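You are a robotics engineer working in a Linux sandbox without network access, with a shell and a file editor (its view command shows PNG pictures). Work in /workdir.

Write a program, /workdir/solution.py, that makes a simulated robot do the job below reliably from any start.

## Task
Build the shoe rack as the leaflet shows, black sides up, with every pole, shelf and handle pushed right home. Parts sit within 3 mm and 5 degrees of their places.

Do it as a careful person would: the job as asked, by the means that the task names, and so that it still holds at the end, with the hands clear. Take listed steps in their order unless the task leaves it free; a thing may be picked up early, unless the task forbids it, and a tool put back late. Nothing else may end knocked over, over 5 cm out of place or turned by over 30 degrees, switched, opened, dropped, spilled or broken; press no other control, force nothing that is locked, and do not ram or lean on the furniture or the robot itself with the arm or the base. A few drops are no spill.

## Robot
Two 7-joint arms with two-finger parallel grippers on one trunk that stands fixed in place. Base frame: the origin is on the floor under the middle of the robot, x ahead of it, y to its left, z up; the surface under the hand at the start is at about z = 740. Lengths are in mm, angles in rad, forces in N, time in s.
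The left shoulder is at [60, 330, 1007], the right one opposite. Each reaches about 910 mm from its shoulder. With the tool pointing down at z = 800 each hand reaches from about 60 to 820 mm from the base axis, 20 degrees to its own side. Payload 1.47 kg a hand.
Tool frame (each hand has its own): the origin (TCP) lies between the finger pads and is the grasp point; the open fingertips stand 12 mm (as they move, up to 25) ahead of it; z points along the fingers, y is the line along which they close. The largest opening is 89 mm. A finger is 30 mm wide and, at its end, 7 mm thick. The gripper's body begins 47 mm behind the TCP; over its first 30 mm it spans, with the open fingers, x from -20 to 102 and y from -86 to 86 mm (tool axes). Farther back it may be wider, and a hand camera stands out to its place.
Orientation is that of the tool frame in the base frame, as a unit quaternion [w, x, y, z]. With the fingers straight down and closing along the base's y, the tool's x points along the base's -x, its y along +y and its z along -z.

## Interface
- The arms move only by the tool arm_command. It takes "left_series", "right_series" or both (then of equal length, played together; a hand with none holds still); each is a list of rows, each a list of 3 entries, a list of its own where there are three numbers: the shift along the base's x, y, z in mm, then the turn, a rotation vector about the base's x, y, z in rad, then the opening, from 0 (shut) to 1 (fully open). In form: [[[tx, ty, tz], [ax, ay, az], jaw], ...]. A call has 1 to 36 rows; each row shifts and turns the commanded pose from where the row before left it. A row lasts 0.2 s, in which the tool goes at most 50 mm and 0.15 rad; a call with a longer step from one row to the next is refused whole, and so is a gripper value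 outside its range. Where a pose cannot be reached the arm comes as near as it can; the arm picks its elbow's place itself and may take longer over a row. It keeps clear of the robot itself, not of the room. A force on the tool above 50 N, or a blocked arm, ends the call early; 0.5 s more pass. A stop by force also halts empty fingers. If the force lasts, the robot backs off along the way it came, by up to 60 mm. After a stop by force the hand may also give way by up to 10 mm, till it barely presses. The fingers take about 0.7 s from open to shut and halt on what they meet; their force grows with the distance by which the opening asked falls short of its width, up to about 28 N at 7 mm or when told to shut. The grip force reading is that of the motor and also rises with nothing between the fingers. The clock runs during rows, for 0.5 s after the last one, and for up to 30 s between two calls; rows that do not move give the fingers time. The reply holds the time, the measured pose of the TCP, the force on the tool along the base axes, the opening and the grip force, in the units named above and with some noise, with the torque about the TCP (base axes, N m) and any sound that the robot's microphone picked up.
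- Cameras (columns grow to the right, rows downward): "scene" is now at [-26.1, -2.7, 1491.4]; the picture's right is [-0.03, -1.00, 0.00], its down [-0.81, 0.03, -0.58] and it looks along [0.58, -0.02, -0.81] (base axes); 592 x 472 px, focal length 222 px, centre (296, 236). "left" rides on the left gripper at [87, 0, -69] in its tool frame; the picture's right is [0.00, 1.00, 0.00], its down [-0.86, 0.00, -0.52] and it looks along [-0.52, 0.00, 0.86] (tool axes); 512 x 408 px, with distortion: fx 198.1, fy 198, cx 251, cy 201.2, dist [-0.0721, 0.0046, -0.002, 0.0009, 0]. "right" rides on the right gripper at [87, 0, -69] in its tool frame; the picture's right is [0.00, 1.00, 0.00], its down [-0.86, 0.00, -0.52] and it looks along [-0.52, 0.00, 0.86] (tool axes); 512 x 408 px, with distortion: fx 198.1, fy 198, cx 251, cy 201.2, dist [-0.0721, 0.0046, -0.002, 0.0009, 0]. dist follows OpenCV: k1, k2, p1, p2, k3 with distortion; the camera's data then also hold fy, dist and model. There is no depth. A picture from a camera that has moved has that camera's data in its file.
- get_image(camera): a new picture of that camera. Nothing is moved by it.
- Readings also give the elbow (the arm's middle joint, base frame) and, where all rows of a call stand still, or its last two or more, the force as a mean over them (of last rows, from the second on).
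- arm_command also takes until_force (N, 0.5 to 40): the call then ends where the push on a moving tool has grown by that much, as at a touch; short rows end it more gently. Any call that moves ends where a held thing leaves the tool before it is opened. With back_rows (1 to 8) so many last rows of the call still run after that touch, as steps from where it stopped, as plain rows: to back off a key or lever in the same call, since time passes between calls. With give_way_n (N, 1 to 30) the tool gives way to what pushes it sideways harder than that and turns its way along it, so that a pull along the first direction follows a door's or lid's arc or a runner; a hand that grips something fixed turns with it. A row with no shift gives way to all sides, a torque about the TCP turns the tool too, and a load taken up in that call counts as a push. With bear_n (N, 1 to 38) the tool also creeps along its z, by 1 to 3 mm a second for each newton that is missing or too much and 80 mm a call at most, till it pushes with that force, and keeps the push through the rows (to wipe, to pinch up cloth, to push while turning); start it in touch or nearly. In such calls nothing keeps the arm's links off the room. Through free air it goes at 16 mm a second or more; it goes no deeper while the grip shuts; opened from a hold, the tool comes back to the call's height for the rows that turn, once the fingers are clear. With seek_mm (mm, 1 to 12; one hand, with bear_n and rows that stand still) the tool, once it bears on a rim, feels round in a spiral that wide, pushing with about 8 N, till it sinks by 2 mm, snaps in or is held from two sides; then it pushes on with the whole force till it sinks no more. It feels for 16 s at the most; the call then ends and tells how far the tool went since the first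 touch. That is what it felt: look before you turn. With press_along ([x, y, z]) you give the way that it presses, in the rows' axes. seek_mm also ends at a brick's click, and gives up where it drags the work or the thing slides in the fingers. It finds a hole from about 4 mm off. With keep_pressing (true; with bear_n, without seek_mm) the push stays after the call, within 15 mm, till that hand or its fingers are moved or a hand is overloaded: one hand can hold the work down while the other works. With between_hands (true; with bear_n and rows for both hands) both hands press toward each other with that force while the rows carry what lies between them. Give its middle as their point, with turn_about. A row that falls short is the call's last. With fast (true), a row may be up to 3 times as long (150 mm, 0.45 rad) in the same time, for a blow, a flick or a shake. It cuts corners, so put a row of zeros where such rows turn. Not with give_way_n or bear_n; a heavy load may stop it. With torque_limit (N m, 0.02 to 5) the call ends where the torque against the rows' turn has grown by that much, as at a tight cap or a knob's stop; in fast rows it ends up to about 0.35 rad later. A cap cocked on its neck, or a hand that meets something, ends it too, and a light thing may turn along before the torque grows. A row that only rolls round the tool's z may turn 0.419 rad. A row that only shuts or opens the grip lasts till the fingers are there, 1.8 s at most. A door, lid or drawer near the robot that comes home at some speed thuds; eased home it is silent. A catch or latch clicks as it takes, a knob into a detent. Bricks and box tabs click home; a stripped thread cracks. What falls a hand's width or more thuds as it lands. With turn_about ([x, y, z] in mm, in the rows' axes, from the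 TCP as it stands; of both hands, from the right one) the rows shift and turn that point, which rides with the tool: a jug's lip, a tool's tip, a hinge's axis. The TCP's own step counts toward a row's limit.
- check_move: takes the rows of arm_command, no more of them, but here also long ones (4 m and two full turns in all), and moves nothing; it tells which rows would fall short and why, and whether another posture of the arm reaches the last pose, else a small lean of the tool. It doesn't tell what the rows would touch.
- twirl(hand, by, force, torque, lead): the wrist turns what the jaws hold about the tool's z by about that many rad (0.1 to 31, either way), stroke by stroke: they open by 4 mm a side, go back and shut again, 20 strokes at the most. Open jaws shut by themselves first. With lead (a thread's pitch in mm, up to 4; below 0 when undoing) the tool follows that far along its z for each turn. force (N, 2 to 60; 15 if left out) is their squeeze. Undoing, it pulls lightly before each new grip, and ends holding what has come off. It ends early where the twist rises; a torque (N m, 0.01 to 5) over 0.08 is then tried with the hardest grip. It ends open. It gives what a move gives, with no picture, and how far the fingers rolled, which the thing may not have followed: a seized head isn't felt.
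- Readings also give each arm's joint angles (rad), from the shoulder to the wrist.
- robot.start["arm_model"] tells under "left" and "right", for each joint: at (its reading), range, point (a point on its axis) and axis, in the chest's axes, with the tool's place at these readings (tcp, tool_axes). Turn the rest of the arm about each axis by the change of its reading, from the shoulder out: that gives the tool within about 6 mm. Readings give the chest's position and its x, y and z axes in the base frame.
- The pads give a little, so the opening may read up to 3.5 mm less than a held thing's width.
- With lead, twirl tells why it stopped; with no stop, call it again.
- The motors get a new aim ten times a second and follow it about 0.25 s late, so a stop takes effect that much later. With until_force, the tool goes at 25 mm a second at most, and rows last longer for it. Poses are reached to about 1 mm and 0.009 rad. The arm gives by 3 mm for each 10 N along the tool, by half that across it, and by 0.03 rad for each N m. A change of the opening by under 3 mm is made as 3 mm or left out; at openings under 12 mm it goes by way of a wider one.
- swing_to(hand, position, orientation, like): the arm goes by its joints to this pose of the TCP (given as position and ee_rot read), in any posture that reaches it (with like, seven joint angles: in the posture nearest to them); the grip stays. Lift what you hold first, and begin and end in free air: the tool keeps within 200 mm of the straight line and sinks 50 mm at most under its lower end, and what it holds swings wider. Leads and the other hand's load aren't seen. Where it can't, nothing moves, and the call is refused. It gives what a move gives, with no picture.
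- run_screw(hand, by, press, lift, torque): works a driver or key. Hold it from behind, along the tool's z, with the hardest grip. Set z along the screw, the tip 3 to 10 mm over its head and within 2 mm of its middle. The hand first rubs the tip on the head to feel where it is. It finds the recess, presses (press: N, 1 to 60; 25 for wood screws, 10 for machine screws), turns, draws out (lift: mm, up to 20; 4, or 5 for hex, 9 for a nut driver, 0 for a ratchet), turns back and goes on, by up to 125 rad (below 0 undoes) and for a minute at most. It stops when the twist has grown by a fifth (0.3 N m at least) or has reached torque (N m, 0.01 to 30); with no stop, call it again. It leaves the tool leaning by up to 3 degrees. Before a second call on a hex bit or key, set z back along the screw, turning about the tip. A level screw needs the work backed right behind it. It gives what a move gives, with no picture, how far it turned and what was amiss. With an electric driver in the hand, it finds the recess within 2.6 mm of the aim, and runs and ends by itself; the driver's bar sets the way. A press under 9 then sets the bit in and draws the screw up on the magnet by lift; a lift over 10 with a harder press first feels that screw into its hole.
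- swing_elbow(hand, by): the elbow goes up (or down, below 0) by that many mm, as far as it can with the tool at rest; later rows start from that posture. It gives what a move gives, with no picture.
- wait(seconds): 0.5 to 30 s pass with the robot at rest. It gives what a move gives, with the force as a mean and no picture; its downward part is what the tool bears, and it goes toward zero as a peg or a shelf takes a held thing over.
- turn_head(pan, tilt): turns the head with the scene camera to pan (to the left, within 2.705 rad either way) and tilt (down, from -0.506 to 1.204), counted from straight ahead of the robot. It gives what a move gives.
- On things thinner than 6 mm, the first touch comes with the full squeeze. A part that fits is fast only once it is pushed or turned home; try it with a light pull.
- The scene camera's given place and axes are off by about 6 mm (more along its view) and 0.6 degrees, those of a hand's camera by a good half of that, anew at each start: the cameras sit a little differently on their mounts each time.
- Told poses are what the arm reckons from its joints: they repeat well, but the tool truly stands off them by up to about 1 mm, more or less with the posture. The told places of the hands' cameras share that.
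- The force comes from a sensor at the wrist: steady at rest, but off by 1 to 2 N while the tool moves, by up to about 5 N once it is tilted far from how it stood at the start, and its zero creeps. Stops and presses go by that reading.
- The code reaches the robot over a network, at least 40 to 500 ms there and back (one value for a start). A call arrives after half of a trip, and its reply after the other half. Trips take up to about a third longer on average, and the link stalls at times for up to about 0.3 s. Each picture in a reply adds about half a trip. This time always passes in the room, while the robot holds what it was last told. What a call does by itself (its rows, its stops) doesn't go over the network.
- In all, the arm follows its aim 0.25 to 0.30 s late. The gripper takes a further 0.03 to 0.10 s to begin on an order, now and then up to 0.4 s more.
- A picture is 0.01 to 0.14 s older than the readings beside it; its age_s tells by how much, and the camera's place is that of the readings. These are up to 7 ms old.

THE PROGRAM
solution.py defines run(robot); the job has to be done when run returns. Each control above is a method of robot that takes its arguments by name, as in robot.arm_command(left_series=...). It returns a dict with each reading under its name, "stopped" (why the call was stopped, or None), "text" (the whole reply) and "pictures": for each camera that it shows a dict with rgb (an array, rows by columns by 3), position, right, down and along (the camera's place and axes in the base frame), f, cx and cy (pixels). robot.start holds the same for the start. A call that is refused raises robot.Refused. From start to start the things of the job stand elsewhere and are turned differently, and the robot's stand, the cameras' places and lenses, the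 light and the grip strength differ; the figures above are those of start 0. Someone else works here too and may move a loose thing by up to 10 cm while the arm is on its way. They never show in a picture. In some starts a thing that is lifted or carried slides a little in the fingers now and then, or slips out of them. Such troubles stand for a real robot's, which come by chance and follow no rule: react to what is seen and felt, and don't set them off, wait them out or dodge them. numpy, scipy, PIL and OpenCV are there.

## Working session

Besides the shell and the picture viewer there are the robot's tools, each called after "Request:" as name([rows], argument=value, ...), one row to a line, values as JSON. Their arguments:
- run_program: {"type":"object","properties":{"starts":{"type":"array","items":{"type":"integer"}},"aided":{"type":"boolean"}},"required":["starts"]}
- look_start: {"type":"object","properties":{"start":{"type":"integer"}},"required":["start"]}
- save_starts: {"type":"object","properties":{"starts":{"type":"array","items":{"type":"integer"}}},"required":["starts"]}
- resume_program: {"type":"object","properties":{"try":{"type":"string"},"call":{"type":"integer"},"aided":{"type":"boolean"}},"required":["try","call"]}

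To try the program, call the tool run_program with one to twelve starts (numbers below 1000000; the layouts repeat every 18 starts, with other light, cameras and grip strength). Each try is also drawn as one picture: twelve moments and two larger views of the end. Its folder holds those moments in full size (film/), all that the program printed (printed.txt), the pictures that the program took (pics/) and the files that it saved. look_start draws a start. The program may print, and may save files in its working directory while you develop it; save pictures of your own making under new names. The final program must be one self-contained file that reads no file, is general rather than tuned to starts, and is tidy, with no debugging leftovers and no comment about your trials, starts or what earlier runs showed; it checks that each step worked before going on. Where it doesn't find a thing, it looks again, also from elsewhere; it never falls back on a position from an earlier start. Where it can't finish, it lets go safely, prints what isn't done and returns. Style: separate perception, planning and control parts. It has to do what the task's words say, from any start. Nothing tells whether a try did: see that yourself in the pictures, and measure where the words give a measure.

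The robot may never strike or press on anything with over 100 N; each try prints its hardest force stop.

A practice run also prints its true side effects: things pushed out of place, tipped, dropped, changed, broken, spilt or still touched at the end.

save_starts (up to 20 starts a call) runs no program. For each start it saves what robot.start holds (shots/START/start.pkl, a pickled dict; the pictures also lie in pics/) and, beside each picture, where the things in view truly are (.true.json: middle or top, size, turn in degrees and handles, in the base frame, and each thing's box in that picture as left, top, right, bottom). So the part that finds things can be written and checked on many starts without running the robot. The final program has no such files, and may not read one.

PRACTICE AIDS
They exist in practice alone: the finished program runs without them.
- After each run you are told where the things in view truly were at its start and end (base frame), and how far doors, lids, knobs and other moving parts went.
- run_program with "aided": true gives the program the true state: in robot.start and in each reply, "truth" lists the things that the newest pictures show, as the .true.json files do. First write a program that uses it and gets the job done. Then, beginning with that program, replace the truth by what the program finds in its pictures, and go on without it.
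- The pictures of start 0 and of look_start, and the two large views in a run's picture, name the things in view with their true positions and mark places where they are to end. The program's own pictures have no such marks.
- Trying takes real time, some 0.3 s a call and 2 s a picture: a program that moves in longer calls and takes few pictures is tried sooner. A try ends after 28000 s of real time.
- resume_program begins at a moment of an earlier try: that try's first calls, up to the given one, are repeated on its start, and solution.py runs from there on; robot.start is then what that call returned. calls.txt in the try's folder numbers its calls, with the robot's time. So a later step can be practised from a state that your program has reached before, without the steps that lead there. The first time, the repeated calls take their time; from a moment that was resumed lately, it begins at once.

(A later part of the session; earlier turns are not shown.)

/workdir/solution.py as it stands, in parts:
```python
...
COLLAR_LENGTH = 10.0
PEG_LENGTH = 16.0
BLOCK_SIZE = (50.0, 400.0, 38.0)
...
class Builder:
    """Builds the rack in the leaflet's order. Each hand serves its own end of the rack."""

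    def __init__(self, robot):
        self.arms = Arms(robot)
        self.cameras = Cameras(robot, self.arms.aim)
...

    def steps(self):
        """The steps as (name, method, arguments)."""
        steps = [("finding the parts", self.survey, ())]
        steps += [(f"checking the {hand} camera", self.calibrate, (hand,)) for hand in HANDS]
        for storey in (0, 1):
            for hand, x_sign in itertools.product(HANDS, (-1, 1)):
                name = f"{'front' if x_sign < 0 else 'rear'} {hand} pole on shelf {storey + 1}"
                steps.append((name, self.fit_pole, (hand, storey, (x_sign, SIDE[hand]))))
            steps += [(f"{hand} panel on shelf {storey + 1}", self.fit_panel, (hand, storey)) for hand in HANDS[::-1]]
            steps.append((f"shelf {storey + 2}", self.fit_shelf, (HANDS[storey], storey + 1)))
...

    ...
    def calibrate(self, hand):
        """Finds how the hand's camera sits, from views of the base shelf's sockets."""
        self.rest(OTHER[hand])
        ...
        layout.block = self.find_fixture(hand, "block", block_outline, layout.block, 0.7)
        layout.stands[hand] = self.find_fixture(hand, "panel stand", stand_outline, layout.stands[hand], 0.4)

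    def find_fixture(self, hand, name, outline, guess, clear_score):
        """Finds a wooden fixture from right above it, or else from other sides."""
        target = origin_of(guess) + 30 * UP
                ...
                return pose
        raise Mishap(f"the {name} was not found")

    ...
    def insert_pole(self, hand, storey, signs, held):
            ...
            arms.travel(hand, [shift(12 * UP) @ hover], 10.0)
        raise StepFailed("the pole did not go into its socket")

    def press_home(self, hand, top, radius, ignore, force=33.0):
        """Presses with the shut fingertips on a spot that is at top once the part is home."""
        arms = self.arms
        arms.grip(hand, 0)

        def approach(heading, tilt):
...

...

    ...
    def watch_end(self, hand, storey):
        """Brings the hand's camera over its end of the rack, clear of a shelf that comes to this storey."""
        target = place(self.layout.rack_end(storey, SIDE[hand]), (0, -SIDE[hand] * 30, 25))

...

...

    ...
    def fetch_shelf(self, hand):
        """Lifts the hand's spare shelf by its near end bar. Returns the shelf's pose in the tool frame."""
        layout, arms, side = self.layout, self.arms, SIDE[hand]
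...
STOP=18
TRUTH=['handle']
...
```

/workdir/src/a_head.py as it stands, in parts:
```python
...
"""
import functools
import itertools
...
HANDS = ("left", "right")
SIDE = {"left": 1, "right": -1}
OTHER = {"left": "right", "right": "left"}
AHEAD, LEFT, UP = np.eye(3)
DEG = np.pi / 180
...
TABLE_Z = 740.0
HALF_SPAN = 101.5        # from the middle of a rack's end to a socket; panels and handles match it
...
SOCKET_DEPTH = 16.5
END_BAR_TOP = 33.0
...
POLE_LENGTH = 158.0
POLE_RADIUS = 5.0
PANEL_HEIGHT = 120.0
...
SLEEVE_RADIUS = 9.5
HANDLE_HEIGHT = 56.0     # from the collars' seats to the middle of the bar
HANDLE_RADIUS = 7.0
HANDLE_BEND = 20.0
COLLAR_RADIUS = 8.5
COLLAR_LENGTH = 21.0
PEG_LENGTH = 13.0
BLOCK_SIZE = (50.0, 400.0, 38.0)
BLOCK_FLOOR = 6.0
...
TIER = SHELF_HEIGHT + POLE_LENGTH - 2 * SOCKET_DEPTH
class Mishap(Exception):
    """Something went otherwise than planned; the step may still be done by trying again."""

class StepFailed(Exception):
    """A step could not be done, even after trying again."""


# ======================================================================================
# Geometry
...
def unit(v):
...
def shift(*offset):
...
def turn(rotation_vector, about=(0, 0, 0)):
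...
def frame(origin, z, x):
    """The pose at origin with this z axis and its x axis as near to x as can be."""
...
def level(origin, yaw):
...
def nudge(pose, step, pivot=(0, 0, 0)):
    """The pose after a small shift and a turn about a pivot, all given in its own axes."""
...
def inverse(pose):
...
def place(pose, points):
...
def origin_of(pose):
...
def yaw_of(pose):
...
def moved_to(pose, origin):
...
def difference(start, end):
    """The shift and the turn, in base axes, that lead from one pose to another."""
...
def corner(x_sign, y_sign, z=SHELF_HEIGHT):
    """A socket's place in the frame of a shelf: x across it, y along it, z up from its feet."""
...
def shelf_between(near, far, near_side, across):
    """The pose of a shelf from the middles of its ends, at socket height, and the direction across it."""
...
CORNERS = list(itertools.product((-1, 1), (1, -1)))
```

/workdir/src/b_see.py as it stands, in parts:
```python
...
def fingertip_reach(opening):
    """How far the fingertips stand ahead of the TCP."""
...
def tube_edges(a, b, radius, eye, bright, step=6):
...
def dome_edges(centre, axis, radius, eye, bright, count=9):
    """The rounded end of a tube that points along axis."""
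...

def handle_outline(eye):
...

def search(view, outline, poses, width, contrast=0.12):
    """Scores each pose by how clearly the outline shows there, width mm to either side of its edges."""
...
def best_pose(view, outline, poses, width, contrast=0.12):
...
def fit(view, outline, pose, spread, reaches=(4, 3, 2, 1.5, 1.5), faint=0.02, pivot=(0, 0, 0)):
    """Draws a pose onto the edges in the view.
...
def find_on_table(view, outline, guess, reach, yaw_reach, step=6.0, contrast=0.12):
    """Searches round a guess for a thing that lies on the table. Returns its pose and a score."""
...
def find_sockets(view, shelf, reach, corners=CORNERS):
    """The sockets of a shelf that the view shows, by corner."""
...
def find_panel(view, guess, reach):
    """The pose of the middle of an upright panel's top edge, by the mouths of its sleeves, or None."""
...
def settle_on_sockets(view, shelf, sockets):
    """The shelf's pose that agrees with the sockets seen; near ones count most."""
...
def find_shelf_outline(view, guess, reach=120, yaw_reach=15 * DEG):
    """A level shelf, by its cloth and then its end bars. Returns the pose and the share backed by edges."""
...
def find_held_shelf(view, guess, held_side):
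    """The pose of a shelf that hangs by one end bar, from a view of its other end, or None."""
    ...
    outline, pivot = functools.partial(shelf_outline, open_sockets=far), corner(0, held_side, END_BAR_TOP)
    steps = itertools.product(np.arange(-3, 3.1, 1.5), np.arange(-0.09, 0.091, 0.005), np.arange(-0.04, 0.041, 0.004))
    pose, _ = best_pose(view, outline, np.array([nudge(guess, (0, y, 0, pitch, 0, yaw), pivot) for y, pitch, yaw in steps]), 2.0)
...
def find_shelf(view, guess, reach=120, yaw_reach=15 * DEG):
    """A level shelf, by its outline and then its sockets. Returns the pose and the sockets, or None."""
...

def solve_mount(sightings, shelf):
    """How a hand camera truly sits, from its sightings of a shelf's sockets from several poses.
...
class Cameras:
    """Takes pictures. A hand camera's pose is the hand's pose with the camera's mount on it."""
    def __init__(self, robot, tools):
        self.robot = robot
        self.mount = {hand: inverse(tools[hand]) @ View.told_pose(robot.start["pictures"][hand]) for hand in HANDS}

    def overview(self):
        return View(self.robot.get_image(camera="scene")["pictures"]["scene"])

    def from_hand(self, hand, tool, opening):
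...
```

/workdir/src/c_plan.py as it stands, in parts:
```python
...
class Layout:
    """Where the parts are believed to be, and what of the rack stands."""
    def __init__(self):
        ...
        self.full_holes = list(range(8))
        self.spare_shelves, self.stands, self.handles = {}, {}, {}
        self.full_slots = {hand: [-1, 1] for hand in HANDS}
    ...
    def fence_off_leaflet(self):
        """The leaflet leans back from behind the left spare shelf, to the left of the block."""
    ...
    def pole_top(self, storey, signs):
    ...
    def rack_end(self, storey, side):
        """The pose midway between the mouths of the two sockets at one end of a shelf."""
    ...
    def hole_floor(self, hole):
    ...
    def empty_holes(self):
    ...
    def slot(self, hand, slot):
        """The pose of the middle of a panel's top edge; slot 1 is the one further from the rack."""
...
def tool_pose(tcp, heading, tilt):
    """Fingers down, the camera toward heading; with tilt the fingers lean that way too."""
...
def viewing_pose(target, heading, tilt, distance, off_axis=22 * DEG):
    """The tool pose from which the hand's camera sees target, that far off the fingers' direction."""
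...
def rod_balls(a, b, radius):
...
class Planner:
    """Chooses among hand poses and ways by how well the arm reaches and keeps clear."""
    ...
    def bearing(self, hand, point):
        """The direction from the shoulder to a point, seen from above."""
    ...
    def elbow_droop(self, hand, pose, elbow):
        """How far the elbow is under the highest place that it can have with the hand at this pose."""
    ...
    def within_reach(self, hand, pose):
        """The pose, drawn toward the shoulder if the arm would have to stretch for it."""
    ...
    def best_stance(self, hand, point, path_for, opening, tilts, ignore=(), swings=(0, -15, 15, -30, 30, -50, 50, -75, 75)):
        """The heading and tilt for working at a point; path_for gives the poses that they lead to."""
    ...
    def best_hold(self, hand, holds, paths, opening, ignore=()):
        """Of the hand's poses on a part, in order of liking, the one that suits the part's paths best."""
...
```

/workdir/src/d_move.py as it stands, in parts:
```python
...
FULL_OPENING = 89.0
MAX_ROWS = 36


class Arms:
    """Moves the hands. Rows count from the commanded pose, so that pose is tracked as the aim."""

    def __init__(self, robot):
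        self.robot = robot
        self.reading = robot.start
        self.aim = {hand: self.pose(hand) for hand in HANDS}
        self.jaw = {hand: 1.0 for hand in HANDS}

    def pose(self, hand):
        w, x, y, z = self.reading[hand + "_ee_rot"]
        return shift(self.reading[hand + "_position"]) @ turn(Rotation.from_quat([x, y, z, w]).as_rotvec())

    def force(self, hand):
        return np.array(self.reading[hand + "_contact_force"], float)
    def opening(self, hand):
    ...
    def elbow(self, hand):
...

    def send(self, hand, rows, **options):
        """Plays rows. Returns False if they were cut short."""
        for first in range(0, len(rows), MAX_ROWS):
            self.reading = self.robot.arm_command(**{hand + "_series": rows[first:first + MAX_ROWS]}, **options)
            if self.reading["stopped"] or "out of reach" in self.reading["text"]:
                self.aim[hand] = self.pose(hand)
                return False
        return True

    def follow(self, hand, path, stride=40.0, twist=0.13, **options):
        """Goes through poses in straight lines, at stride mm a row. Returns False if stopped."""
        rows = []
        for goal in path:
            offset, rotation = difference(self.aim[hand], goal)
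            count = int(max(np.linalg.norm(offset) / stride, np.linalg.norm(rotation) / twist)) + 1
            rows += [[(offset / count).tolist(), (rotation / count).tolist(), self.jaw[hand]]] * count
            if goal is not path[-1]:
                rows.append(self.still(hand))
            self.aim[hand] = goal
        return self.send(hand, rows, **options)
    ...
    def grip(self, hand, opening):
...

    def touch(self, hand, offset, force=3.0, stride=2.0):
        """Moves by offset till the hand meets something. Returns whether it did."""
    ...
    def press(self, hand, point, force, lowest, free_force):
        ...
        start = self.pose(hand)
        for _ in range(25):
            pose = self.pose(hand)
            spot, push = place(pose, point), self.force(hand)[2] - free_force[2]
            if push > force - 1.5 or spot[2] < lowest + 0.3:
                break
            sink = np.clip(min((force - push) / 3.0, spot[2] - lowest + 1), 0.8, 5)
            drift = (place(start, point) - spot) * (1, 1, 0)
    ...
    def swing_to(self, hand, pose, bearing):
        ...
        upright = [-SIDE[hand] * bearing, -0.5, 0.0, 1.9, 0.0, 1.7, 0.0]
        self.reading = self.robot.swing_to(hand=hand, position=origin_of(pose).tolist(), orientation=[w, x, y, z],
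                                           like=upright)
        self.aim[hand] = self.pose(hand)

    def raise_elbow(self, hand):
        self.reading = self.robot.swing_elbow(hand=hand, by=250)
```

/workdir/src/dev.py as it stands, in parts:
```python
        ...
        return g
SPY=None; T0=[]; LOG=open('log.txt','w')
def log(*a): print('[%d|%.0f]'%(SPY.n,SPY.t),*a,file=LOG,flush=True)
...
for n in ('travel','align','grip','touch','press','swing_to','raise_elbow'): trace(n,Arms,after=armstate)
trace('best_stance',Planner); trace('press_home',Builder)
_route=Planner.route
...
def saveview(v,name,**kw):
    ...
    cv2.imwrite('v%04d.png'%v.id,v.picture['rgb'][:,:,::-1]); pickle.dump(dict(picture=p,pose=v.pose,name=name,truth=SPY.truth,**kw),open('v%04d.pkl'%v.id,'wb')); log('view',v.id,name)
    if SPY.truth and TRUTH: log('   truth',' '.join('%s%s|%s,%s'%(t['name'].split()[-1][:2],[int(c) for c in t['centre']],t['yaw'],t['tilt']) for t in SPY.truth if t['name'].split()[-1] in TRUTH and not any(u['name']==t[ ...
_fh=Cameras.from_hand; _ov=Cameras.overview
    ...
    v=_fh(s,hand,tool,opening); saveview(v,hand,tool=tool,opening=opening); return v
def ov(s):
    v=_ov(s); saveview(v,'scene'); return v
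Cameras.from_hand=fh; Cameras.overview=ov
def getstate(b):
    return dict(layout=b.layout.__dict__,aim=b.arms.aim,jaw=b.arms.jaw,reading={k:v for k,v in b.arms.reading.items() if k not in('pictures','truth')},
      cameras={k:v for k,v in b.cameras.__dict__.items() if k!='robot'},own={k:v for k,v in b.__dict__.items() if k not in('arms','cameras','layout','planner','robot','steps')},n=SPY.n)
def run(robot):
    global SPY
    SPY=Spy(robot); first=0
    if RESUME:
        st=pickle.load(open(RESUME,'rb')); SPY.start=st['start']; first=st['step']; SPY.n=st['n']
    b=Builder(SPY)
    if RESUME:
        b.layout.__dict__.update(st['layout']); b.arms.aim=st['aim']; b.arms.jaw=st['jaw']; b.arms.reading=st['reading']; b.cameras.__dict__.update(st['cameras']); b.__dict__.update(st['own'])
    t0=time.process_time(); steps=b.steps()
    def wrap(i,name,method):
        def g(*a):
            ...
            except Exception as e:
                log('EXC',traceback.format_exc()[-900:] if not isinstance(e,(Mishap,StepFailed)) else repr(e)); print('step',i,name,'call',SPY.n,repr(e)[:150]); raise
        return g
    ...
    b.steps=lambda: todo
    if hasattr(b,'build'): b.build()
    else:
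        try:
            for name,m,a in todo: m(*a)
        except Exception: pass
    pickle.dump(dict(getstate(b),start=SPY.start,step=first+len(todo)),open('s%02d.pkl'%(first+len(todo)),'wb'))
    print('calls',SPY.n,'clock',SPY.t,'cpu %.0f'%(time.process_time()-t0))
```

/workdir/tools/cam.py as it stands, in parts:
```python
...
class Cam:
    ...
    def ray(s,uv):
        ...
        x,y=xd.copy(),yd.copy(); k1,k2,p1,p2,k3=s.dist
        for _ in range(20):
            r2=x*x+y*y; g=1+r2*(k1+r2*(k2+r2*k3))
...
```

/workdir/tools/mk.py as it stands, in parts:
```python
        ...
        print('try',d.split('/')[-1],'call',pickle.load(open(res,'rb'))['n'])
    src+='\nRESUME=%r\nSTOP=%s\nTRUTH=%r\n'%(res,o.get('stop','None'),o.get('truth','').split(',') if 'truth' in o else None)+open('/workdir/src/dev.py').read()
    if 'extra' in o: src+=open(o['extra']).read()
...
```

```bash
cd /workdir; cp -r src tmp/src_bak1; python3 - <<'E'
a=open('src/a_head.py').read()
a=a.replace("HANDLE_HEIGHT = 56.0","HANDLE_HEIGHT = 53.0").replace("HANDLE_RADIUS = 7.0","HANDLE_RADIUS = 7.5").replace("COLLAR_LENGTH = 21.0","COLLAR_LENGTH = 20.5").replace("PEG_LENGTH = 13.0","PEG_LENGTH = 16.0")
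a=a.replace('''

class StepFailed(Exception):
    """A step could not be done, even after trying again."""
''','')
open('src/a_head.py','w').write(a)

b=open('src/b_see.py').read()
i=b.index('def handle_outline'); j=b.index('def search(view')
b=b[:i]+'''def leg_outline(eye, y):
    """In a handle's frame, x leads from between the collars' seats to the bar, and y along the bar."""
    parts = ((POLE_RADIUS - PEG_LENGTH, -5, POLE_RADIUS), (2, COLLAR_LENGTH - 2, COLLAR_RADIUS),
             (COLLAR_LENGTH + 3, HANDLE_HEIGHT - HANDLE_BEND, HANDLE_RADIUS))
    rows = [tube_edges((start, y, 0), (end, y, 0), radius, eye, True, 3) for start, end, radius in parts]
    return np.vstack(rows + [dome_edges(np.array([POLE_RADIUS - PEG_LENGTH, y, 0]), -AHEAD, POLE_RADIUS, eye, True)])


def handle_outline(eye):
    straight = HALF_SPAN - HANDLE_BEND
    bar = tube_edges((HANDLE_HEIGHT, -straight, 0), (HANDLE_HEIGHT, straight, 0), HANDLE_RADIUS, eye, True, 5)
    return np.vstack([bar, leg_outline(eye, HALF_SPAN), leg_outline(eye, -HALF_SPAN)])


'''+b[j:]
b=b.replace("np.arange(-0.09, 0.091, 0.005), np.arange(-0.04, 0.041, 0.004))","held_side * np.arange(-0.09, 0.18, 0.005), np.arange(-0.04, 0.041, 0.004))")
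b=b.replace('''def solve_mount(''','''def find_handle(view, guess, reach, yaw_reach):
    """The pose of a handle that lies on the table, or None."""
    pose, score = find_on_table(view, handle_outline, guess, reach, yaw_reach, 5.0, 0.06)
    return pose if score > 0.55 else None


def find_held_handle(view, guess, leg):
    """The pose of a handle that is held by its bar, from one leg in front of a dark shelf, or None."""
    outline, pivot = functools.partial(leg_outline, y=leg * HALF_SPAN), (HANDLE_HEIGHT, 0, 0)
    steps = itertools.product(np.arange(-16, 16.1, 1.0), np.arange(-0.4, 0.41, 0.015))
    pose, _ = best_pose(view, outline, np.array([nudge(guess, (0, y, 0, 0, roll, 0), pivot) for y, roll in steps]), 1.5)
    pose, support = fit(view, outline, pose, (0.3, 2, 0.3, 0, 0.03, 0), (4, 3, 3), pivot=pivot)
    return pose if support > 0.4 else None


def solve_mount(''')
b=b.replace('''    def overview(self):
''','''    def overview(self, pan=0.0, tilt=0.0):
        """A picture from the head, turned by this much from how it stood at the start."""
        aim = np.add(self.robot.start["head pan, tilt"], (pan, tilt))
        if np.abs(aim - self.head).max() > 0.01:
            self.robot.turn_head(pan=float(aim[0]), tilt=float(np.clip(aim[1], -0.5, 1.2)))
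            self.head = aim
''').replace('''        self.robot = robot
        self.mount''','''        self.robot = robot
        self.head = np.array(robot.start["head pan, tilt"])
        self.mount''')
open('src/b_see.py','w').write(b)

c=open('src/c_plan.py').read()
c=c.replace("self.spare_shelves, self.stands, self.handles = {}, {}, {}","self.spare_shelves, self.stands, self.spare_handles = {}, {}, {}")
open('src/c_plan.py','w').write(c)

d=open('src/d_move.py').read()
d=d.replace('''MAX_ROWS = 36

''','''MAX_ROWS = 36


class Load:
    """A part in a hand."""

    def __init__(self, tool, part, rods, source, width):
        self.taken_at = tool                   # the hand's pose when it gripped
        self.pose = inverse(tool) @ part       # the part's pose in the tool frame
        self.rods = rods                       # (start, end, radius) of rods that cover it, in its own frame
        self.source = source                   # its name in the layout
        self.width = width                     # the opening read when it is held

    def balls(self):
        return np.vstack([rod_balls(*place(self.pose, [a, b]), radius) for a, b, radius in self.rods])

''')
d=d.replace('''        self.jaw = {hand: 1.0 for hand in HANDS}
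''','''        self.jaw = {hand: 1.0 for hand in HANDS}
        self.load = {hand: None for hand in HANDS}
''')
i=d.index('    def send('); j=d.index('    def follow(')
d=d[:i]+'''    def send(self, hand, rows, **options):
        """Plays rows. Returns False if they were cut short, and raises if a part was lost."""
        for first in range(0, len(rows), MAX_ROWS):
            self.reading = self.robot.arm_command(**{hand + "_series": rows[first:first + MAX_ROWS]}, **options)
            cut_short = self.reading["stopped"] or "out of reach" in self.reading["text"]
            if cut_short:
                self.aim[hand] = self.pose(hand)
            self.check_loads()
            if cut_short:
                return False
        return True

    def check_loads(self):
        for hand, load in self.load.items():
            if load and self.opening(hand) < load.width / 2:
                self.load[hand] = None
                raise Mishap(f"the part slipped out of the {hand} hand")

'''+d[j:]
i=d.index('    def touch(')
d=d[:i]+'''    def take(self, hand, part, rods, source, widths):
        """Grips a part. Returns whether the opening is one of those that fit it."""
        width = self.grip(hand, 0)
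        if widths[0] < width < widths[1]:
            self.load[hand] = Load(self.pose(hand), part, rods, source, width)
        return self.load[hand] is not None

    def release(self, hand, opening):
        self.load[hand] = None
        self.grip(hand, opening)

'''+d[i:]
d=d.replace("for _ in range(25):","for _ in range(20):").replace("if push > force - 1.5 or","if push > force - 3 or").replace("sink = np.clip(min((force - push) / 3.0, spot[2] - lowest + 1), 0.8, 5)","sink = np.clip((force - push) / 2.8, 1, 8)")
d=d.replace('''        self.reading = self.robot.swing_to(hand=hand, position=origin_of(pose).tolist(), orientation=[w, x, y, z],
                                           like=upright)
        self.aim[hand] = self.pose(hand)
''','''        try:
            self.reading = self.robot.swing_to(hand=hand, position=origin_of(pose).tolist(), orientation=[w, x, y, z],
                                               like=upright)
            self.aim[hand] = self.pose(hand)
        except self.robot.Refused:
            self.travel(hand, [pose])
''').replace('''        self.reading = self.robot.swing_elbow(hand=hand, by=250)
''','''        with contextlib.suppress(self.robot.Refused):
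            self.reading = self.robot.swing_elbow(hand=hand, by=250)
''')
open('src/d_move.py','w').write(d)
a=open('src/a_head.py').read().replace("import functools","import contextlib\nimport functools"); open('src/a_head.py','w').write(a)
E
cat > src/e_job.py <<'E'

# ======================================================================================
# The job
# ======================================================================================

FINGERTIPS = np.array([0, 0, fingertip_reach(0)])
FINGER_HALF_WIDTH = 15.0
POLE_GRIP = 25.0           # how far under its top a pole is held
SHELF_GRIP_LEAN = 7 * DEG  # leaning outward, the fingers bear the shelf's overhang without slipping
HOME = 2.0                 # how far above its seat a pressed part may be felt
TRIES = 5

POLE_RODS = [((0, 0, 5), (0, 0, POLE_LENGTH - 5), POLE_RADIUS)]
PANEL_RODS = [((-HALF_SPAN, 0, -z), (HALF_SPAN, 0, -z), 10) for z in (10, 60, 110)]
SHELF_RODS = [(corner(x, 1, 23), corner(x, -1, 23), 23) for x in (-0.9, 0, 0.9)]
HANDLE_RODS = [((x, HALF_SPAN, 0), (x, -HALF_SPAN, 0), 9) for x in (-8, 22, HANDLE_HEIGHT)]


class Builder:
    """Builds the rack in the leaflet's order. Each hand serves its own end of the rack.

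    A step goes on from whatever state it finds, so after a mishap it is simply called again.
    """

    def __init__(self, robot):
        self.arms = Arms(robot)
        self.cameras = Cameras(robot, self.arms.aim)
        self.layout = Layout()
        self.planner = Planner(robot, self.layout)
        self.at_rest = {hand: False for hand in HANDS}

    def steps(self):
        """The steps as (name, method, arguments)."""
        steps = [("finding the parts", self.survey, ())]
        steps += [(f"checking the {hand} camera", self.calibrate, (hand,)) for hand in HANDS]
        for storey in (0, 1):
            for hand, x_sign in itertools.product(HANDS, (-1, 1)):
                name = f"{'front' if x_sign < 0 else 'rear'} {hand} pole on shelf {storey + 1}"
                steps.append((name, self.fit_pole, (hand, storey, (x_sign, SIDE[hand]))))
            steps += [(f"{hand} panel on shelf {storey + 1}", self.fit_panel, (hand, storey)) for hand in HANDS[::-1]]
            steps.append((f"shelf {storey + 2}", self.fit_shelf, (HANDS[storey], storey + 1)))
        return steps + [(f"{hand} handle", self.fit_handle, (hand,)) for hand in HANDS]

    def build(self):
        """Does the steps, and leaves the hands empty and clear. Returns the names of the steps not done."""
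        steps = self.steps()
        while steps and self.attempt(*steps[0]):
            del steps[0]
        for hand in HANDS:
            self.attempt(f"clearing the {hand} hand", self.withdraw, (hand,))
        return [name for name, _, _ in steps]

    def attempt(self, name, method, arguments):
        for _ in range(TRIES):
            try:
                method(*arguments)
                return True
            except (Mishap, self.arms.robot.Refused) as trouble:
                print(f"{name}: {trouble}")
        return False

    # ---- getting about ----

    def look(self, hand):
        return self.cameras.from_hand(hand, self.arms.pose(hand), self.arms.opening(hand))

    def go(self, hand, goal, ignore=(), stride=40.0):
        load, balls = self.arms.load[hand], None
        if load:
            ignore, balls = [*ignore, load.source], load.balls()
        route = self.planner.route(hand, self.arms.aim[hand], goal, self.arms.opening(hand), balls, ignore)
        self.at_rest[hand] = False
        self.arms.travel(hand, route, stride)
        if self.planner.elbow_droop(hand, goal, self.arms.elbow(hand)) > 15:
            self.arms.raise_elbow(hand)

    def rest(self, hand):
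        if not self.at_rest[hand]:
            self.go(hand, self.planner.rest(hand))
            self.at_rest[hand] = True

    def put_back(self, hand):
        """Sets what the hand holds down where it was taken from."""
        load = self.arms.load[hand]
        self.go(hand, shift(135 * UP) @ load.taken_at, stride=20.0)
        self.arms.touch(hand, -140 * UP, 3.0, 4.5)
        self.arms.release(hand, load.width + 8)
        self.arms.move_by(hand, 70 * UP)

    def withdraw(self, hand):
        if self.arms.load[hand]:
            self.put_back(hand)
        self.rest(hand)

    # ---- finding things ----

    def survey(self):
        for hand in HANDS:
            pose = self.planner.rest(hand)
            self.arms.swing_to(hand, pose, self.planner.bearing(hand, origin_of(pose)))
        for pan, tilt in ((0, 0), (0.25, 0.1), (-0.25, 0.1)):
            if self.find_parts(self.cameras.overview(pan, tilt)):
                self.layout.fence_off_leaflet()
                return
        self.layout.rack = None
        raise Mishap("not all parts were found")

    def find_parts(self, view):
        """Enters in the layout roughly where the parts are. Returns whether all showed clearly."""
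        layout, scores = self.layout, []

        def find(outline, guess, reach, yaw_reach, contrast):
            pose, score = find_on_table(view, outline, guess, reach, yaw_reach * DEG, 8, contrast)
            scores.append(score)
            return pose

        layout.rack = find(cloth_outline, level((500, 0, TABLE_Z), 0), (160, 240), 25, 0.12)
        layout.block = find(block_outline, layout.rack @ shift(240, 0, 0), (120, 200), 35, 0.3)
        for hand, side in SIDE.items():
            layout.stands[hand] = find(stand_outline, layout.rack @ shift(60, side * 300, 0), (200, 100), 25, 0.3)
            beyond = layout.rack @ shift(60, side * 500, 0) @ turn(side * 90 * DEG * UP)
            layout.spare_shelves[hand] = find(cloth_outline, beyond, (140, 220), 25, 0.12)
            layout.spare_handles[hand] = layout.rack @ shift(-220, side * 135, COLLAR_RADIUS)
        return min(scores) > 0.2

    def calibrate(self, hand):
        """Finds how the hand's camera sits, from views of the base shelf's sockets."""
        self.rest(OTHER[hand])
        self.arms.grip(hand, 0)
        layout, sightings = self.layout, []
        for swing, tilt, distance, inward in ((0, 20, 330, 130), (80, 5, 270, 0), (-80, 5, 270, 60),
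                                              (-30, 35, 270, 30), (10, 0, 250, 0)):
            target = place(layout.rack_end(0, SIDE[hand]), (0, -SIDE[hand] * inward, 0))
            heading = self.planner.bearing(hand, target) + SIDE[hand] * swing * DEG
            self.go(hand, viewing_pose(target, heading, tilt * DEG, distance))
            view = self.look(hand)
            found = find_shelf(view, layout.rack)
            if found:
                layout.rack, sockets = found
                sightings += [(view.pose, signs, unit((spot - view.eye) @ view.pose[:3, :3])) for signs, spot in sockets.items()]
        if len(sightings) < 8:
            raise Mishap("too few sockets of the base shelf were seen")
        step, rack, misfit = solve_mount(sightings, layout.rack)
        if misfit > 1.0:
            raise Mishap("the views of the base shelf do not agree")
        layout.rack, self.cameras.mount[hand] = rack, nudge(self.cameras.mount[hand], step)
        layout.block = self.find_fixture(hand, "block", block_outline, layout.block, 0.7)
        layout.stands[hand] = self.find_fixture(hand, "panel stand", stand_outline, layout.stands[hand], 0.4)

    def find_fixture(self, hand, name, outline, guess, clear_score):
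        """Finds a wooden fixture from right above it, or else from other sides."""
        target = origin_of(guess) + 30 * UP
        for swing, tilt, distance in ((0, 20, 320), (-25, 30, 350), (25, 25, 350)):
            heading = (yaw_of(guess) + self.planner.bearing(hand, target)) / 2 + swing * DEG
            self.go(hand, self.planner.within_reach(hand, viewing_pose(target, heading, tilt * DEG, distance, 14 * DEG)))
            pose, score = find_on_table(self.look(hand), outline, guess, 70, 10 * DEG, 5, 0.3)
            if score > clear_score:
                return pose
        raise Mishap(f"the {name} was not found")

    def track_rack(self, hand):
        """Finds the rack again by its top shelf. Returns how far it had moved."""
        layout = self.layout
        before = layout.shelf(layout.top_level)
        pose, support = find_shelf_outline(self.look(hand), before)
        if support < 0.35:
            raise Mishap("the rack was not found")
        layout.rack = pose @ shift(-layout.top_level * TIER * UP)
        return np.linalg.norm(difference(before, pose)[0])

    def sight_socket(self, hand, storey, signs):
        """Finds an open socket of the rack's top shelf, and with it the rack."""
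        layout, view = self.layout, self.look(hand)
        sockets = find_sockets(view, layout.shelf(storey), 10, [c for c in CORNERS if (storey, c) not in layout.rack_poles])
        if signs not in sockets:
            self.go(hand, self.planner.within_reach(hand, shift(80 * UP) @ self.arms.aim[hand]))
            self.track_rack(hand)
            raise Mishap("the socket was not where it was expected")
        layout.rack = settle_on_sockets(view, layout.shelf(storey), sockets) @ shift(-storey * TIER * UP)
        return sockets[signs]

    # ---- pressing ----

    def press_home(self, hand, top, dome, ignore, force):
        """Presses with the shut fingertips on a spot that is at top once the part is home.

        dome is the spot's radius, or 0 where it is flat. Returns how far above home it ends.
        """
        arms = self.arms
        if arms.jaw[hand] > 0:
            arms.grip(hand, 0)
        contact = FINGERTIPS if dome else FINGERTIPS - FINGER_HALF_WIDTH * AHEAD

        def approach(heading, tilt):
            touching = tool_pose(top - dome * UP, heading, tilt) @ shift(-contact - dome * UP)
            return [shift(rise * UP) @ touching for rise in (22, 0)]

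        tilts = [tilt * DEG for tilt in (5, 10, 15, 20, 25, 30)]
        hover, home = approach(*self.planner.best_stance(hand, top, approach, 0, tilts, ignore, swings=(0, -30, 30)))
        self.go(hand, hover, ignore)
        arms.align(hand, hover, contact, 1.0)
        free, wanted = arms.force(hand), place(home, contact)[2]
        arms.touch(hand, -28 * UP, 3.0, 2.5)
        height, push = arms.press(hand, contact, force, wanted - 8, free)
        arms.travel(hand, [hover], 10.0)
        if height < wanted - 4:
            raise Mishap("the part was not under the fingers that were to press it")
        return height - wanted

    # ---- poles ----

    def fit_pole(self, hand, storey, signs):
        self.rest(OTHER[hand])
        if (storey, signs) not in self.layout.rack_poles:
            if not self.arms.load[hand]:
                self.fetch_pole(hand)
            self.insert_pole(hand, storey, signs)
        top, name = self.layout.pole_top(storey, signs), ("pole", storey, signs)
        if not any(self.press_home(hand, top, POLE_RADIUS, [name], force) < HOME for force in (35.0, 45.0)):
            raise Mishap("the pole did not go home")

    def track_block(self, hand, empty_holes):
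        outline = functools.partial(block_outline, empty_holes=empty_holes)
        self.layout.block, _ = fit(self.look(hand), outline, self.layout.block, (2, 2, 0, 0, 0, 0.005))

    def fetch_pole(self, hand):
        """Draws a pole from the block. A pole's frame is at its lower tip."""
        layout, arms = self.layout, self.arms
        own = [hole for hole in layout.full_holes if (hole < 4) == (hand == "left")]
        hole = min(own, key=lambda hole: abs(hole - 3.5))

        def approach(heading, tilt):
            spot = layout.hole_floor(hole) + (POLE_LENGTH - POLE_GRIP) * UP
            return [tool_pose(spot + rise * UP, heading, tilt) for rise in (60, 0)]

        arms.grip(hand, 30)
        tilts = [tilt * DEG for tilt in (15, 20, 10, 25, 30, 5, 35)]
        stance = self.planner.best_stance(hand, layout.hole_floor(hole), approach, 30, tilts, [("hole", hole)])
        self.go(hand, approach(*stance)[0])
        self.track_block(hand, layout.empty_holes())
        hover, grasp = approach(*stance)
        if arms.follow(hand, [grasp], 5.0, until_force=5.0):
            arms.align(hand, grasp, np.zeros(3), 0.7)
            arms.take(hand, level(layout.hole_floor(hole), stance[0]), POLE_RODS, ("hole", hole), (7, 12))
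        load = arms.load[hand]
        if not load:
            arms.grip(hand, 30)
            arms.travel(hand, [hover], 15.0)
            raise Mishap("no pole came between the fingers")
        arms.move_by(hand, (BLOCK_SIZE[2] - BLOCK_FLOOR + 30) * UP, 6.0)
        self.track_block(hand, layout.empty_holes() + [hole])
        tip = layout.hole_floor(hole) + (arms.pose(hand)[2, 3] - load.taken_at[2, 3]) * UP
        load.pose = inverse(arms.pose(hand)) @ level(tip, stance[0])

    def insert_pole(self, hand, storey, signs):
        layout, arms, load = self.layout, self.arms, self.arms.load[hand]
        socket, tip = layout.socket(storey, signs), origin_of(load.pose)

        def above_socket(heading, tilt):
            return [level(socket + rise * UP, heading) @ inverse(load.pose) for rise in (20, -SOCKET_DEPTH)]

        heading, _ = self.planner.best_stance(hand, socket, above_socket, 10, [0], swings=(0, -20, 20, -40, 40))
        self.go(hand, level(socket + 25 * UP, heading) @ shift(-45, 0, 0) @ inverse(load.pose))
        socket = self.sight_socket(hand, storey, signs)
        hover = level(socket + 4 * UP, heading) @ inverse(load.pose)
        arms.travel(hand, [shift(12 * UP) @ hover, hover], 15.0)
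        arms.align(hand, hover, tip, 0.6)
        if not arms.touch(hand, -17 * UP, 4.0) or place(arms.pose(hand), tip)[2] > socket[2] - 3.5:
            arms.travel(hand, [shift(12 * UP) @ hover], 10.0)
            raise Mishap("the pole did not go into its socket")
        arms.touch(hand, -14 * UP, 19.0)
        arms.release(hand, 26)
        layout.full_holes.remove(load.source[1])
        layout.rack_poles.append((storey, signs))
        arms.move_by(hand, (POLE_GRIP + 42) * UP)

    # ---- panels ----

    def fit_panel(self, hand, storey):
        self.rest(OTHER[hand])
        if not self.arms.load[hand]:
            self.fetch_panel(hand, storey)
        self.slide_panel_on(hand, storey)

    def fetch_panel(self, hand, storey):
        """Draws a panel off its stand. A panel's frame is in the middle of its top edge."""
        layout, arms = self.layout, self.arms
        source = ("slot", hand, min(layout.full_slots[hand]))
        start, end = layout.slot(*source[1:]), layout.rack_end(storey, SIDE[hand]) @ shift(PANEL_HEIGHT * UP)
        holds = [tool_pose((offset, 0, 3), 0, tilt * DEG) for offset in (0, -25, 25, -50) for tilt in (5, 15, 25)]
        paths = [[start, shift(130 * UP) @ start], [shift(POLE_LENGTH * UP) @ end, end]]
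        hold = self.planner.best_hold(hand, holds, paths, 24, [source])
        arms.grip(hand, 40)
        for vantage in (tool_pose((-20, 0, 90), 0, 15 * DEG), tool_pose((-30, 0, 130), 0, 20 * DEG)):
            self.go(hand, start @ vantage)
            panel = find_panel(self.look(hand), start, 10)
            if panel is not None:
                break
        else:
            raise Mishap("the panel was not on its stand")
        arms.grip(hand, 24)
        hover = panel @ shift(32 * UP) @ hold
        self.go(hand, hover, [source])
        if arms.follow(hand, [panel @ hold], 5.0, until_force=4.0):
            arms.align(hand, panel @ hold, np.zeros(3), 0.7)
            arms.take(hand, panel, PANEL_RODS, source, (0.7, 4))
        if not arms.load[hand]:
            arms.grip(hand, 24)
            arms.travel(hand, [hover], 15.0)
            raise Mishap("the panel did not come between the fingers")
        arms.move_by(hand, 130 * UP, 15.0)

    def slide_panel_on(self, hand, storey):
        layout, arms, load, side = self.layout, self.arms, self.arms.load[hand], SIDE[hand]
        over_poles = POLE_LENGTH - SOCKET_DEPTH + 10

        def hand_at(outward, rise):
            return layout.rack_end(storey, side) @ shift(0, side * outward, PANEL_HEIGHT + rise) @ inverse(load.pose)

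        self.go(hand, hand_at(45, over_poles))
        self.track_rack(hand)
        hover = hand_at(0, over_poles)
        arms.travel(hand, [hover], 15.0)
        arms.align(hand, hover, place(load.pose, [(s * HALF_SPAN, 0, -PANEL_HEIGHT) for s in (1, -1)]), 1.0)
        arms.touch(hand, -(over_poles + 4) * UP, 3.0, 4.5)
        if arms.pose(hand)[2, 3] > hand_at(0, 20)[2, 3]:
            arms.travel(hand, [hover], 15.0)
            raise Mishap("the panel did not slide down the poles")
        arms.release(hand, 24)
        layout.full_slots[hand].remove(load.source[2])
        layout.rack_panels.append((storey, side))
        arms.move_by(hand, 70 * UP)

    # ---- shelves ----

    def fit_shelf(self, hand, storey):
        layout, watcher = self.layout, OTHER[hand]
        if layout.top_level < storey:
            self.watch_end(watcher, storey)
            if not self.arms.load[hand]:
                self.watch_end(hand, storey)
                self.track_rack(hand)
                self.fetch_shelf(hand)
            self.set_shelf_on(hand, storey)
        left_over = [self.press_home(presser, place(layout.shelf(storey), corner(0, SIDE[presser], END_BAR_TOP)), 0,
                                     [("shelf", storey)], 45.0) for presser in (watcher, hand, watcher, hand)]
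        if max(left_over[2:]) > HOME:
            raise Mishap("the shelf did not go home")

    def watch_end(self, hand, storey):
        """Brings the hand's camera over its end of the rack, clear of a shelf that comes to this storey."""
        target = place(self.layout.rack_end(storey, SIDE[hand]), (0, -SIDE[hand] * 30, 25))

        def pose_for(heading, tilt):
            return [viewing_pose(target, heading, tilt, 250, 14 * DEG)]

        tilts = [tilt * DEG for tilt in (20, 30, 40, 50)]
        self.go(hand, pose_for(*self.planner.best_stance(hand, target, pose_for, 60, tilts, swings=(0, -20, 20)))[0])
        self.arms.grip(hand, 60)

    def fetch_shelf(self, hand):
        """Lifts the hand's spare shelf by its near end bar."""
        layout, arms, side, source = self.layout, self.arms, SIDE[hand], ("spare", hand)
        hold = turn(-side * SHELF_GRIP_LEAN * AHEAD, corner(0, side, 30)) @ tool_pose(corner(0, side, 66), 0, 0)
        for vantage in (tool_pose(corner(-0.2, side, 150), 0, 15 * DEG), tool_pose(corner(-0.2, 0.5 * side, 330), 0, 15 * DEG),
                        tool_pose(corner(-0.2, side, 150), 0, 15 * DEG)):
            self.go(hand, layout.spare_shelves[hand] @ vantage)
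            found = find_shelf(self.look(hand), layout.spare_shelves[hand])
            if found:
                shelf = layout.spare_shelves[hand] = found[0]
                if all((x, side) in found[1] for x in (1, -1)):
                    break
        else:
            raise Mishap("the shelf was not found")
        arms.grip(hand, 21)
        self.go(hand, shelf @ hold, [source])
        if not find_sockets(self.look(hand), shelf, 2, [(1, side)]):
            raise Mishap("the shelf was no longer where it had been seen")
        arms.align(hand, shelf @ hold, FINGERTIPS, 0.6)
        arms.touch(hand, 26 * arms.aim[hand][:3, 2], 2.0)
        if place(inverse(shelf) @ arms.pose(hand), FINGERTIPS)[2] < END_BAR_TOP - 6:
            arms.grip(hand, 17)
            arms.touch(hand, 4 * arms.aim[hand][:3, 2], 2.0)
            arms.take(hand, shelf, SHELF_RODS, source, (10.5, 15))
        if not arms.load[hand]:
            arms.grip(hand, 21)
            arms.move_by(hand, 40 * UP)
            raise Mishap("the end bar did not come between the fingers")
        arms.move_by(hand, 40 * UP, 8.0)

    def set_shelf_on(self, hand, storey):
        """Swings the shelf over the poles, lines it up under the other hand's camera, and sets it on them."""
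        layout, arms, load, side, watcher = self.layout, self.arms, self.arms.load[hand], SIDE[hand], OTHER[hand]
        near, far, near_goal = corner(0, side), corner(0, -side), origin_of(layout.rack_end(storey, side))
        raised = turn(-side * 6 * DEG * AHEAD, near)
        carried = shift((SOCKET_DEPTH + 25) * UP) @ layout.shelf(storey) @ raised
        standby = load.taken_at @ load.pose @ raised
        lift = (place(carried, near) - place(standby, near)) * UP - np.clip(place(standby, near)[0] - 300, 0, 50) * AHEAD
        arms.travel(hand, [shift(lift) @ standby @ inverse(load.pose)], 20.0, 0.05)
        if self.track_rack(watcher) > 10:
            raise Mishap("the rack had moved")
        home = shelf_between(near_goal, origin_of(layout.rack_end(storey, -side)), side, layout.rack[:3, 0])
        arms.travel(hand, [carried @ inverse(load.pose)], 20.0, 0.08)
        for rise in (12, 5, 4):
            believed = arms.pose(hand) @ load.pose
            seen = find_held_shelf(self.look(watcher), believed, side)
            if seen is None:
                raise Mishap("the shelf's far end was not seen")
            load.pose = inverse(arms.pose(hand)) @ shelf_between(place(believed, near), place(seen, far), side, believed[:3, 0])
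            hover = shift((SOCKET_DEPTH + rise) * UP) @ home @ inverse(load.pose)
            arms.follow(hand, [hover], 8.0, 0.03)
        arms.align(hand, hover, place(load.pose, [near, far]), 1.0)
        arms.touch(hand, -18 * UP, 4.0)
        arms.touch(hand, -6 * UP, 12.0)
        seen = find_held_shelf(self.look(watcher), arms.pose(hand) @ load.pose, side)
        astray = seen is None or np.linalg.norm((place(seen, far) - place(home, far))[:2]) > 4.5
        if astray or not 0 < place(arms.pose(hand) @ load.pose, near)[2] - near_goal[2] < SOCKET_DEPTH - 3:
            arms.move_by(hand, 30 * UP, 8.0)
            raise Mishap("the shelf did not settle on the poles")
        arms.release(hand, 19)
        del layout.spare_shelves[hand]
        layout.top_level = storey
        arms.move_by(hand, 45 * UP)

    # ---- handles ----

    def fit_handle(self, hand):
        layout, side = self.layout, SIDE[hand]
        self.rest(OTHER[hand])
        if side not in layout.rack_handles:
            if not self.arms.load[hand]:
                self.fetch_handle(hand)
            self.insert_handle(hand)
        tops = [place(layout.rack_end(2, side), (x, 0, HANDLE_HEIGHT + HANDLE_RADIUS)) for x in (0, 65, -65)]
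        left_over = [self.press_home(hand, top, 0, [("handle", side)], force) for top, force in zip(tops, (45, 38, 38))]
        if max(left_over[1:]) > HOME:
            raise Mishap("the handle did not go home")

    def fetch_handle(self, hand):
        """Picks up a handle by the middle of its bar, with the camera toward the leg that is to be the rear one."""
        layout, arms, side = self.layout, self.arms, SIDE[hand]
        bar = np.array([HANDLE_HEIGHT, 0, HANDLE_RADIUS - COLLAR_RADIUS])

        def above_bar(height, lean, tilt=0):
            return turn(-lean * DEG * LEFT, bar) @ tool_pose(bar + height * UP, side * 90 * DEG, tilt * DEG)

        arms.grip(hand, 26)
        for vantage, reach, yaw_reach in ((above_bar(150, 15, 15), (70, 90), 20), (above_bar(260, 15, 20), 160, 180)):
            self.go(hand, layout.spare_handles[hand] @ vantage)
            handle = find_handle(self.look(hand), layout.spare_handles[hand], reach, yaw_reach * DEG)
            if handle is not None:
                break
        else:
            raise Mishap("the handle was not found")
        layout.spare_handles[hand] = handle
        holds = [above_bar(19, lean) for lean in (3, 7, 12)]
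        hover = shift(35 * UP) @ handle @ self.planner.best_hold(hand, holds, [[shift(60 * UP) @ handle, handle]], 26, ["table"])
        self.go(hand, hover, ["table"])
        if find_handle(self.look(hand), handle, 1, 0) is None:
            raise Mishap("the handle was no longer where it had been seen")
        arms.align(hand, hover, FINGERTIPS, 0.7)
        arms.touch(hand, -41 * UP, 2.0, 3.0)
        if place(arms.pose(hand), FINGERTIPS)[2] < TABLE_Z + 7:
            arms.move_by(hand, 1.0 * UP)
            arms.take(hand, handle @ turn(1.3 * DEG * LEFT), HANDLE_RODS, ("spare handle", hand), (12, 17))
        if not arms.load[hand]:
            arms.grip(hand, 26)
            arms.travel(hand, [hover], 15.0)
            raise Mishap("the handle did not come between the fingers")
        arms.move_by(hand, 60 * UP, 10.0)
        beside = place(layout.rack_end(1, side), (-220, side * 90, 100))
        self.go(hand, moved_to(arms.aim[hand], beside))

    def insert_handle(self, hand):
        layout, arms, load, side = self.layout, self.arms, self.arms.load[hand], SIDE[hand]

        def hand_at(ahead, outward, rise):
            standing = frame((ahead, side * outward, PEG_LENGTH + rise), side * LEFT, UP)
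            return layout.rack_end(2, side) @ standing @ inverse(load.pose)

        self.go(hand, hand_at(-70, -30, 30))
        seen = find_held_handle(self.look(hand), arms.pose(hand) @ load.pose, side)
        if seen is None:
            raise Mishap("the handle was not seen in the hand")
        load.pose = inverse(arms.pose(hand)) @ seen
        arms.travel(hand, [hand_at(15, 30, 25)], 25.0)
        self.sight_socket(hand, 2, (1, side))
        hover, pegs = hand_at(0, 0, 4), place(load.pose, [(-PEG_LENGTH, y, 0) for y in (HALF_SPAN, -HALF_SPAN)])
        arms.travel(hand, [hand_at(0, 0, 15), hover], 15.0)
        arms.align(hand, hover, pegs, 0.8)
        if not arms.touch(hand, -17 * UP, 4.0) or arms.pose(hand)[2, 3] > hand_at(0, 0, -3.5)[2, 3]:
            arms.travel(hand, [hand_at(0, 0, 20)], 10.0)
            raise Mishap("the handle did not go into its sockets")
        arms.touch(hand, -12 * UP, 18.0)
        arms.release(hand, 30)
        layout.rack_handles.append(side)
        arms.move_by(hand, -60 * arms.aim[hand][:3, 2])
E
cat > src/f_run.py <<'E'


def run(robot):
    not_done = Builder(robot).build()
    print("Not done: " + "; ".join(not_done) + "." if not_done else "The shoe rack is built.")
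E
python3 - <<'E'
d=open('/workdir/src/dev.py').read()
d=d.replace("not isinstance(e,(Mishap,StepFailed))","not isinstance(e,Mishap)").replace("; print('step',i,name,'call',SPY.n,repr(e)[:150]); raise","; print('(step',i,'call %d)'%SPY.n,end=' '); raise")
d=d.replace("def ov(s):\n    v=_ov(s)","def ov(s,*a):\n    v=_ov(s,*a)")
d=d.replace("jaw=b.arms.jaw,","jaw=b.arms.jaw,load={h:l and l.__dict__ for h,l in b.arms.load.items()},")
d=d.replace("b.arms.reading=st['reading'];","b.arms.reading=st['reading']; restore_loads(b,st);")
d=d.replace("def run(robot):","""def restore_loads(b,st):
    for h,l in st.get('load',{}).items():
        if l: b.arms.load[h]=Load.__new__(Load); b.arms.load[h].__dict__.update(l)
def run(robot):""")
d=d.replace("    if hasattr(b,'build'): b.build()\n    else:\n        try:\n            for name,m,a in todo: m(*a)\n        except Exception: pass\n","    if STOP: b.withdraw=lambda hand: None\n    nsteps=len(todo)\n    print('NOT DONE',b.build()[:1])\n").replace("first+len(todo)","first+nsteps")
# truth of the held part in the tool frame
d=d.replace("    if SPY.truth and TRUTH: log(","""    l=BUILDER and name in HANDS and BUILDER.arms.load[name]
    if l and SPY.truth:
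        kind,mid={'hole':('pole',(0,0,79)),'slot':('panel',(0,0,-60)),'spare':('shelf',(0,0,23)),'spare handle':('handle',(25,0,0))}.get(l.source[0],('pole',(0,0,79)))
        c=place(kw['tool']@l.pose,mid); ts=[t for t in SPY.truth if t['name'].endswith(kind)]
        if ts:
            t=min(ts,key=lambda t:np.linalg.norm(t['centre']-c)); log('   HELD',kind,'truth-belief',np.array(t['centre'])-c,'tilt',t['tilt'],'yaw',t['yaw'])
    if SPY.truth and TRUTH: log(""").replace("SPY=None;","SPY=None; BUILDER=None;").replace("    global SPY\n","    global SPY,BUILDER\n").replace("    b=Builder(SPY)\n","    b=BUILDER=Builder(SPY)\n")
d=d.replace("trace('best_stance',Planner);","trace('best_stance',Planner); trace('track_rack',Builder);")
open('/workdir/src/dev.py','w').write(d)
E
python3 - <<'E'
import pickle,numpy as np
f='/workdir/runs/029_start0/s17.pkl'; s=pickle.load(open(f,'rb'))
T=lambda *o: np.array([[1,0,0,o[0]],[0,1,0,o[1]],[0,0,1,o[2]],[0,0,0,1.]])
s['layout']['spare_handles']={h:s['layout']['rack']@T(-220,k*135,8.5) for h,k in (('left',1),('right',-1))}
s['own'].pop('loads',None)
pickle.dump(s,open(f,'wb'))
E
python3 tools/mk.py resume=29:17 truth=handle,shelf
```

```text
try 029_start0 call 749
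```

Request:
resume_program(try="029_start0", call=749, aided=true)

```text
start 0: the program ran to its end; ended at 1125 s after 118 calls; force stops 0; side effects: none; picture: runs/031_start0/film.png
truly, at the start (base frame, mm): cloth shelf middle [461.0, -37.0, 763.0], turned -90.0 degrees; cloth shelf middle [470.0, 460.0, 763.0], turned 1.0 degrees; cloth shelf middle [473.0, -503.0, 763.0], turned -1.0 degrees; steel pole middle [667.0, 102.0, 825.0], turned -86.0 degrees; steel pole middle [674.0, 52.0, 825.0], turned -86.0 degrees; steel pole middle [675.0, 5.0, 825.0], turned -86.0 degrees; steel pole middle [679.0, -46.0, 825.0], turned -86.0 degrees; sleeved panel middle [525.0, 258.0, 812.0], turned -88.0 degrees; sleeved panel middle [470.0, -299.0, 812.0], turned -90.0 degrees; steel pole middle [683.0, -96.0, 825.0], turned -86.0 degrees; steel pole middle [689.0, -144.0, 825.0], turned -86.0 degrees; steel pole middle [694.0, -197.0, 825.0], turned -86.0 degrees; steel pole middle [698.0, -245.0, 825.0], turned -86.0 degrees; sleeved panel middle [524.0, 308.0, 812.0], turned -88.0 degrees; sleeved panel middle [470.0, -349.0, 812.0], turned -90.0 degrees; rack handle middle [279.0, 130.0, 748.0], turned -1.0 degrees
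truly, at the end (base frame, mm): cloth shelf middle [459.0, -79.0, 763.0], turned -90.0 degrees; cloth shelf middle [458.0, -79.0, 934.0], turned 90.0 degrees; cloth shelf middle [458.0, -80.0, 1106.0], turned 90.0 degrees; steel pole middle [560.0, 123.0, 1020.0], turned -85.0 degrees; steel pole middle [357.0, 123.0, 1020.0], turned -42.0 degrees; sleeved panel middle [458.0, 122.0, 846.0], turned -90.0 degrees; sleeved panel middle [458.0, -283.0, 846.0], turned -90.0 degrees; steel pole middle [356.0, -282.0, 1019.0], turned -156.0 degrees; sleeved panel middle [526.0, 309.0, 812.0], turned -88.0 degrees; sleeved panel middle [458.0, -284.0, 1017.0], turned -90.0 degrees; rack handle middle [458.0, 123.0, 1153.0], turned 90.0 degrees; rack handle middle [460.0, -234.0, 1121.0], turned -89.0 degrees
(step 18 call 825) right handle: the handle was not seen in the hand
(step 18 call 851) right handle: the part was not under the fingers that were to press it
(step 18 call 856) right handle: the part was not under the fingers that were to press it
(step 18 call 861) right handle: the part was not under the fingers that were to press it
(step 18 call 866) right handle: the part was not under the fingers that were to press it
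NOT DONE ['right handle']
calls 867 clock 1124.8 cpu 3
```

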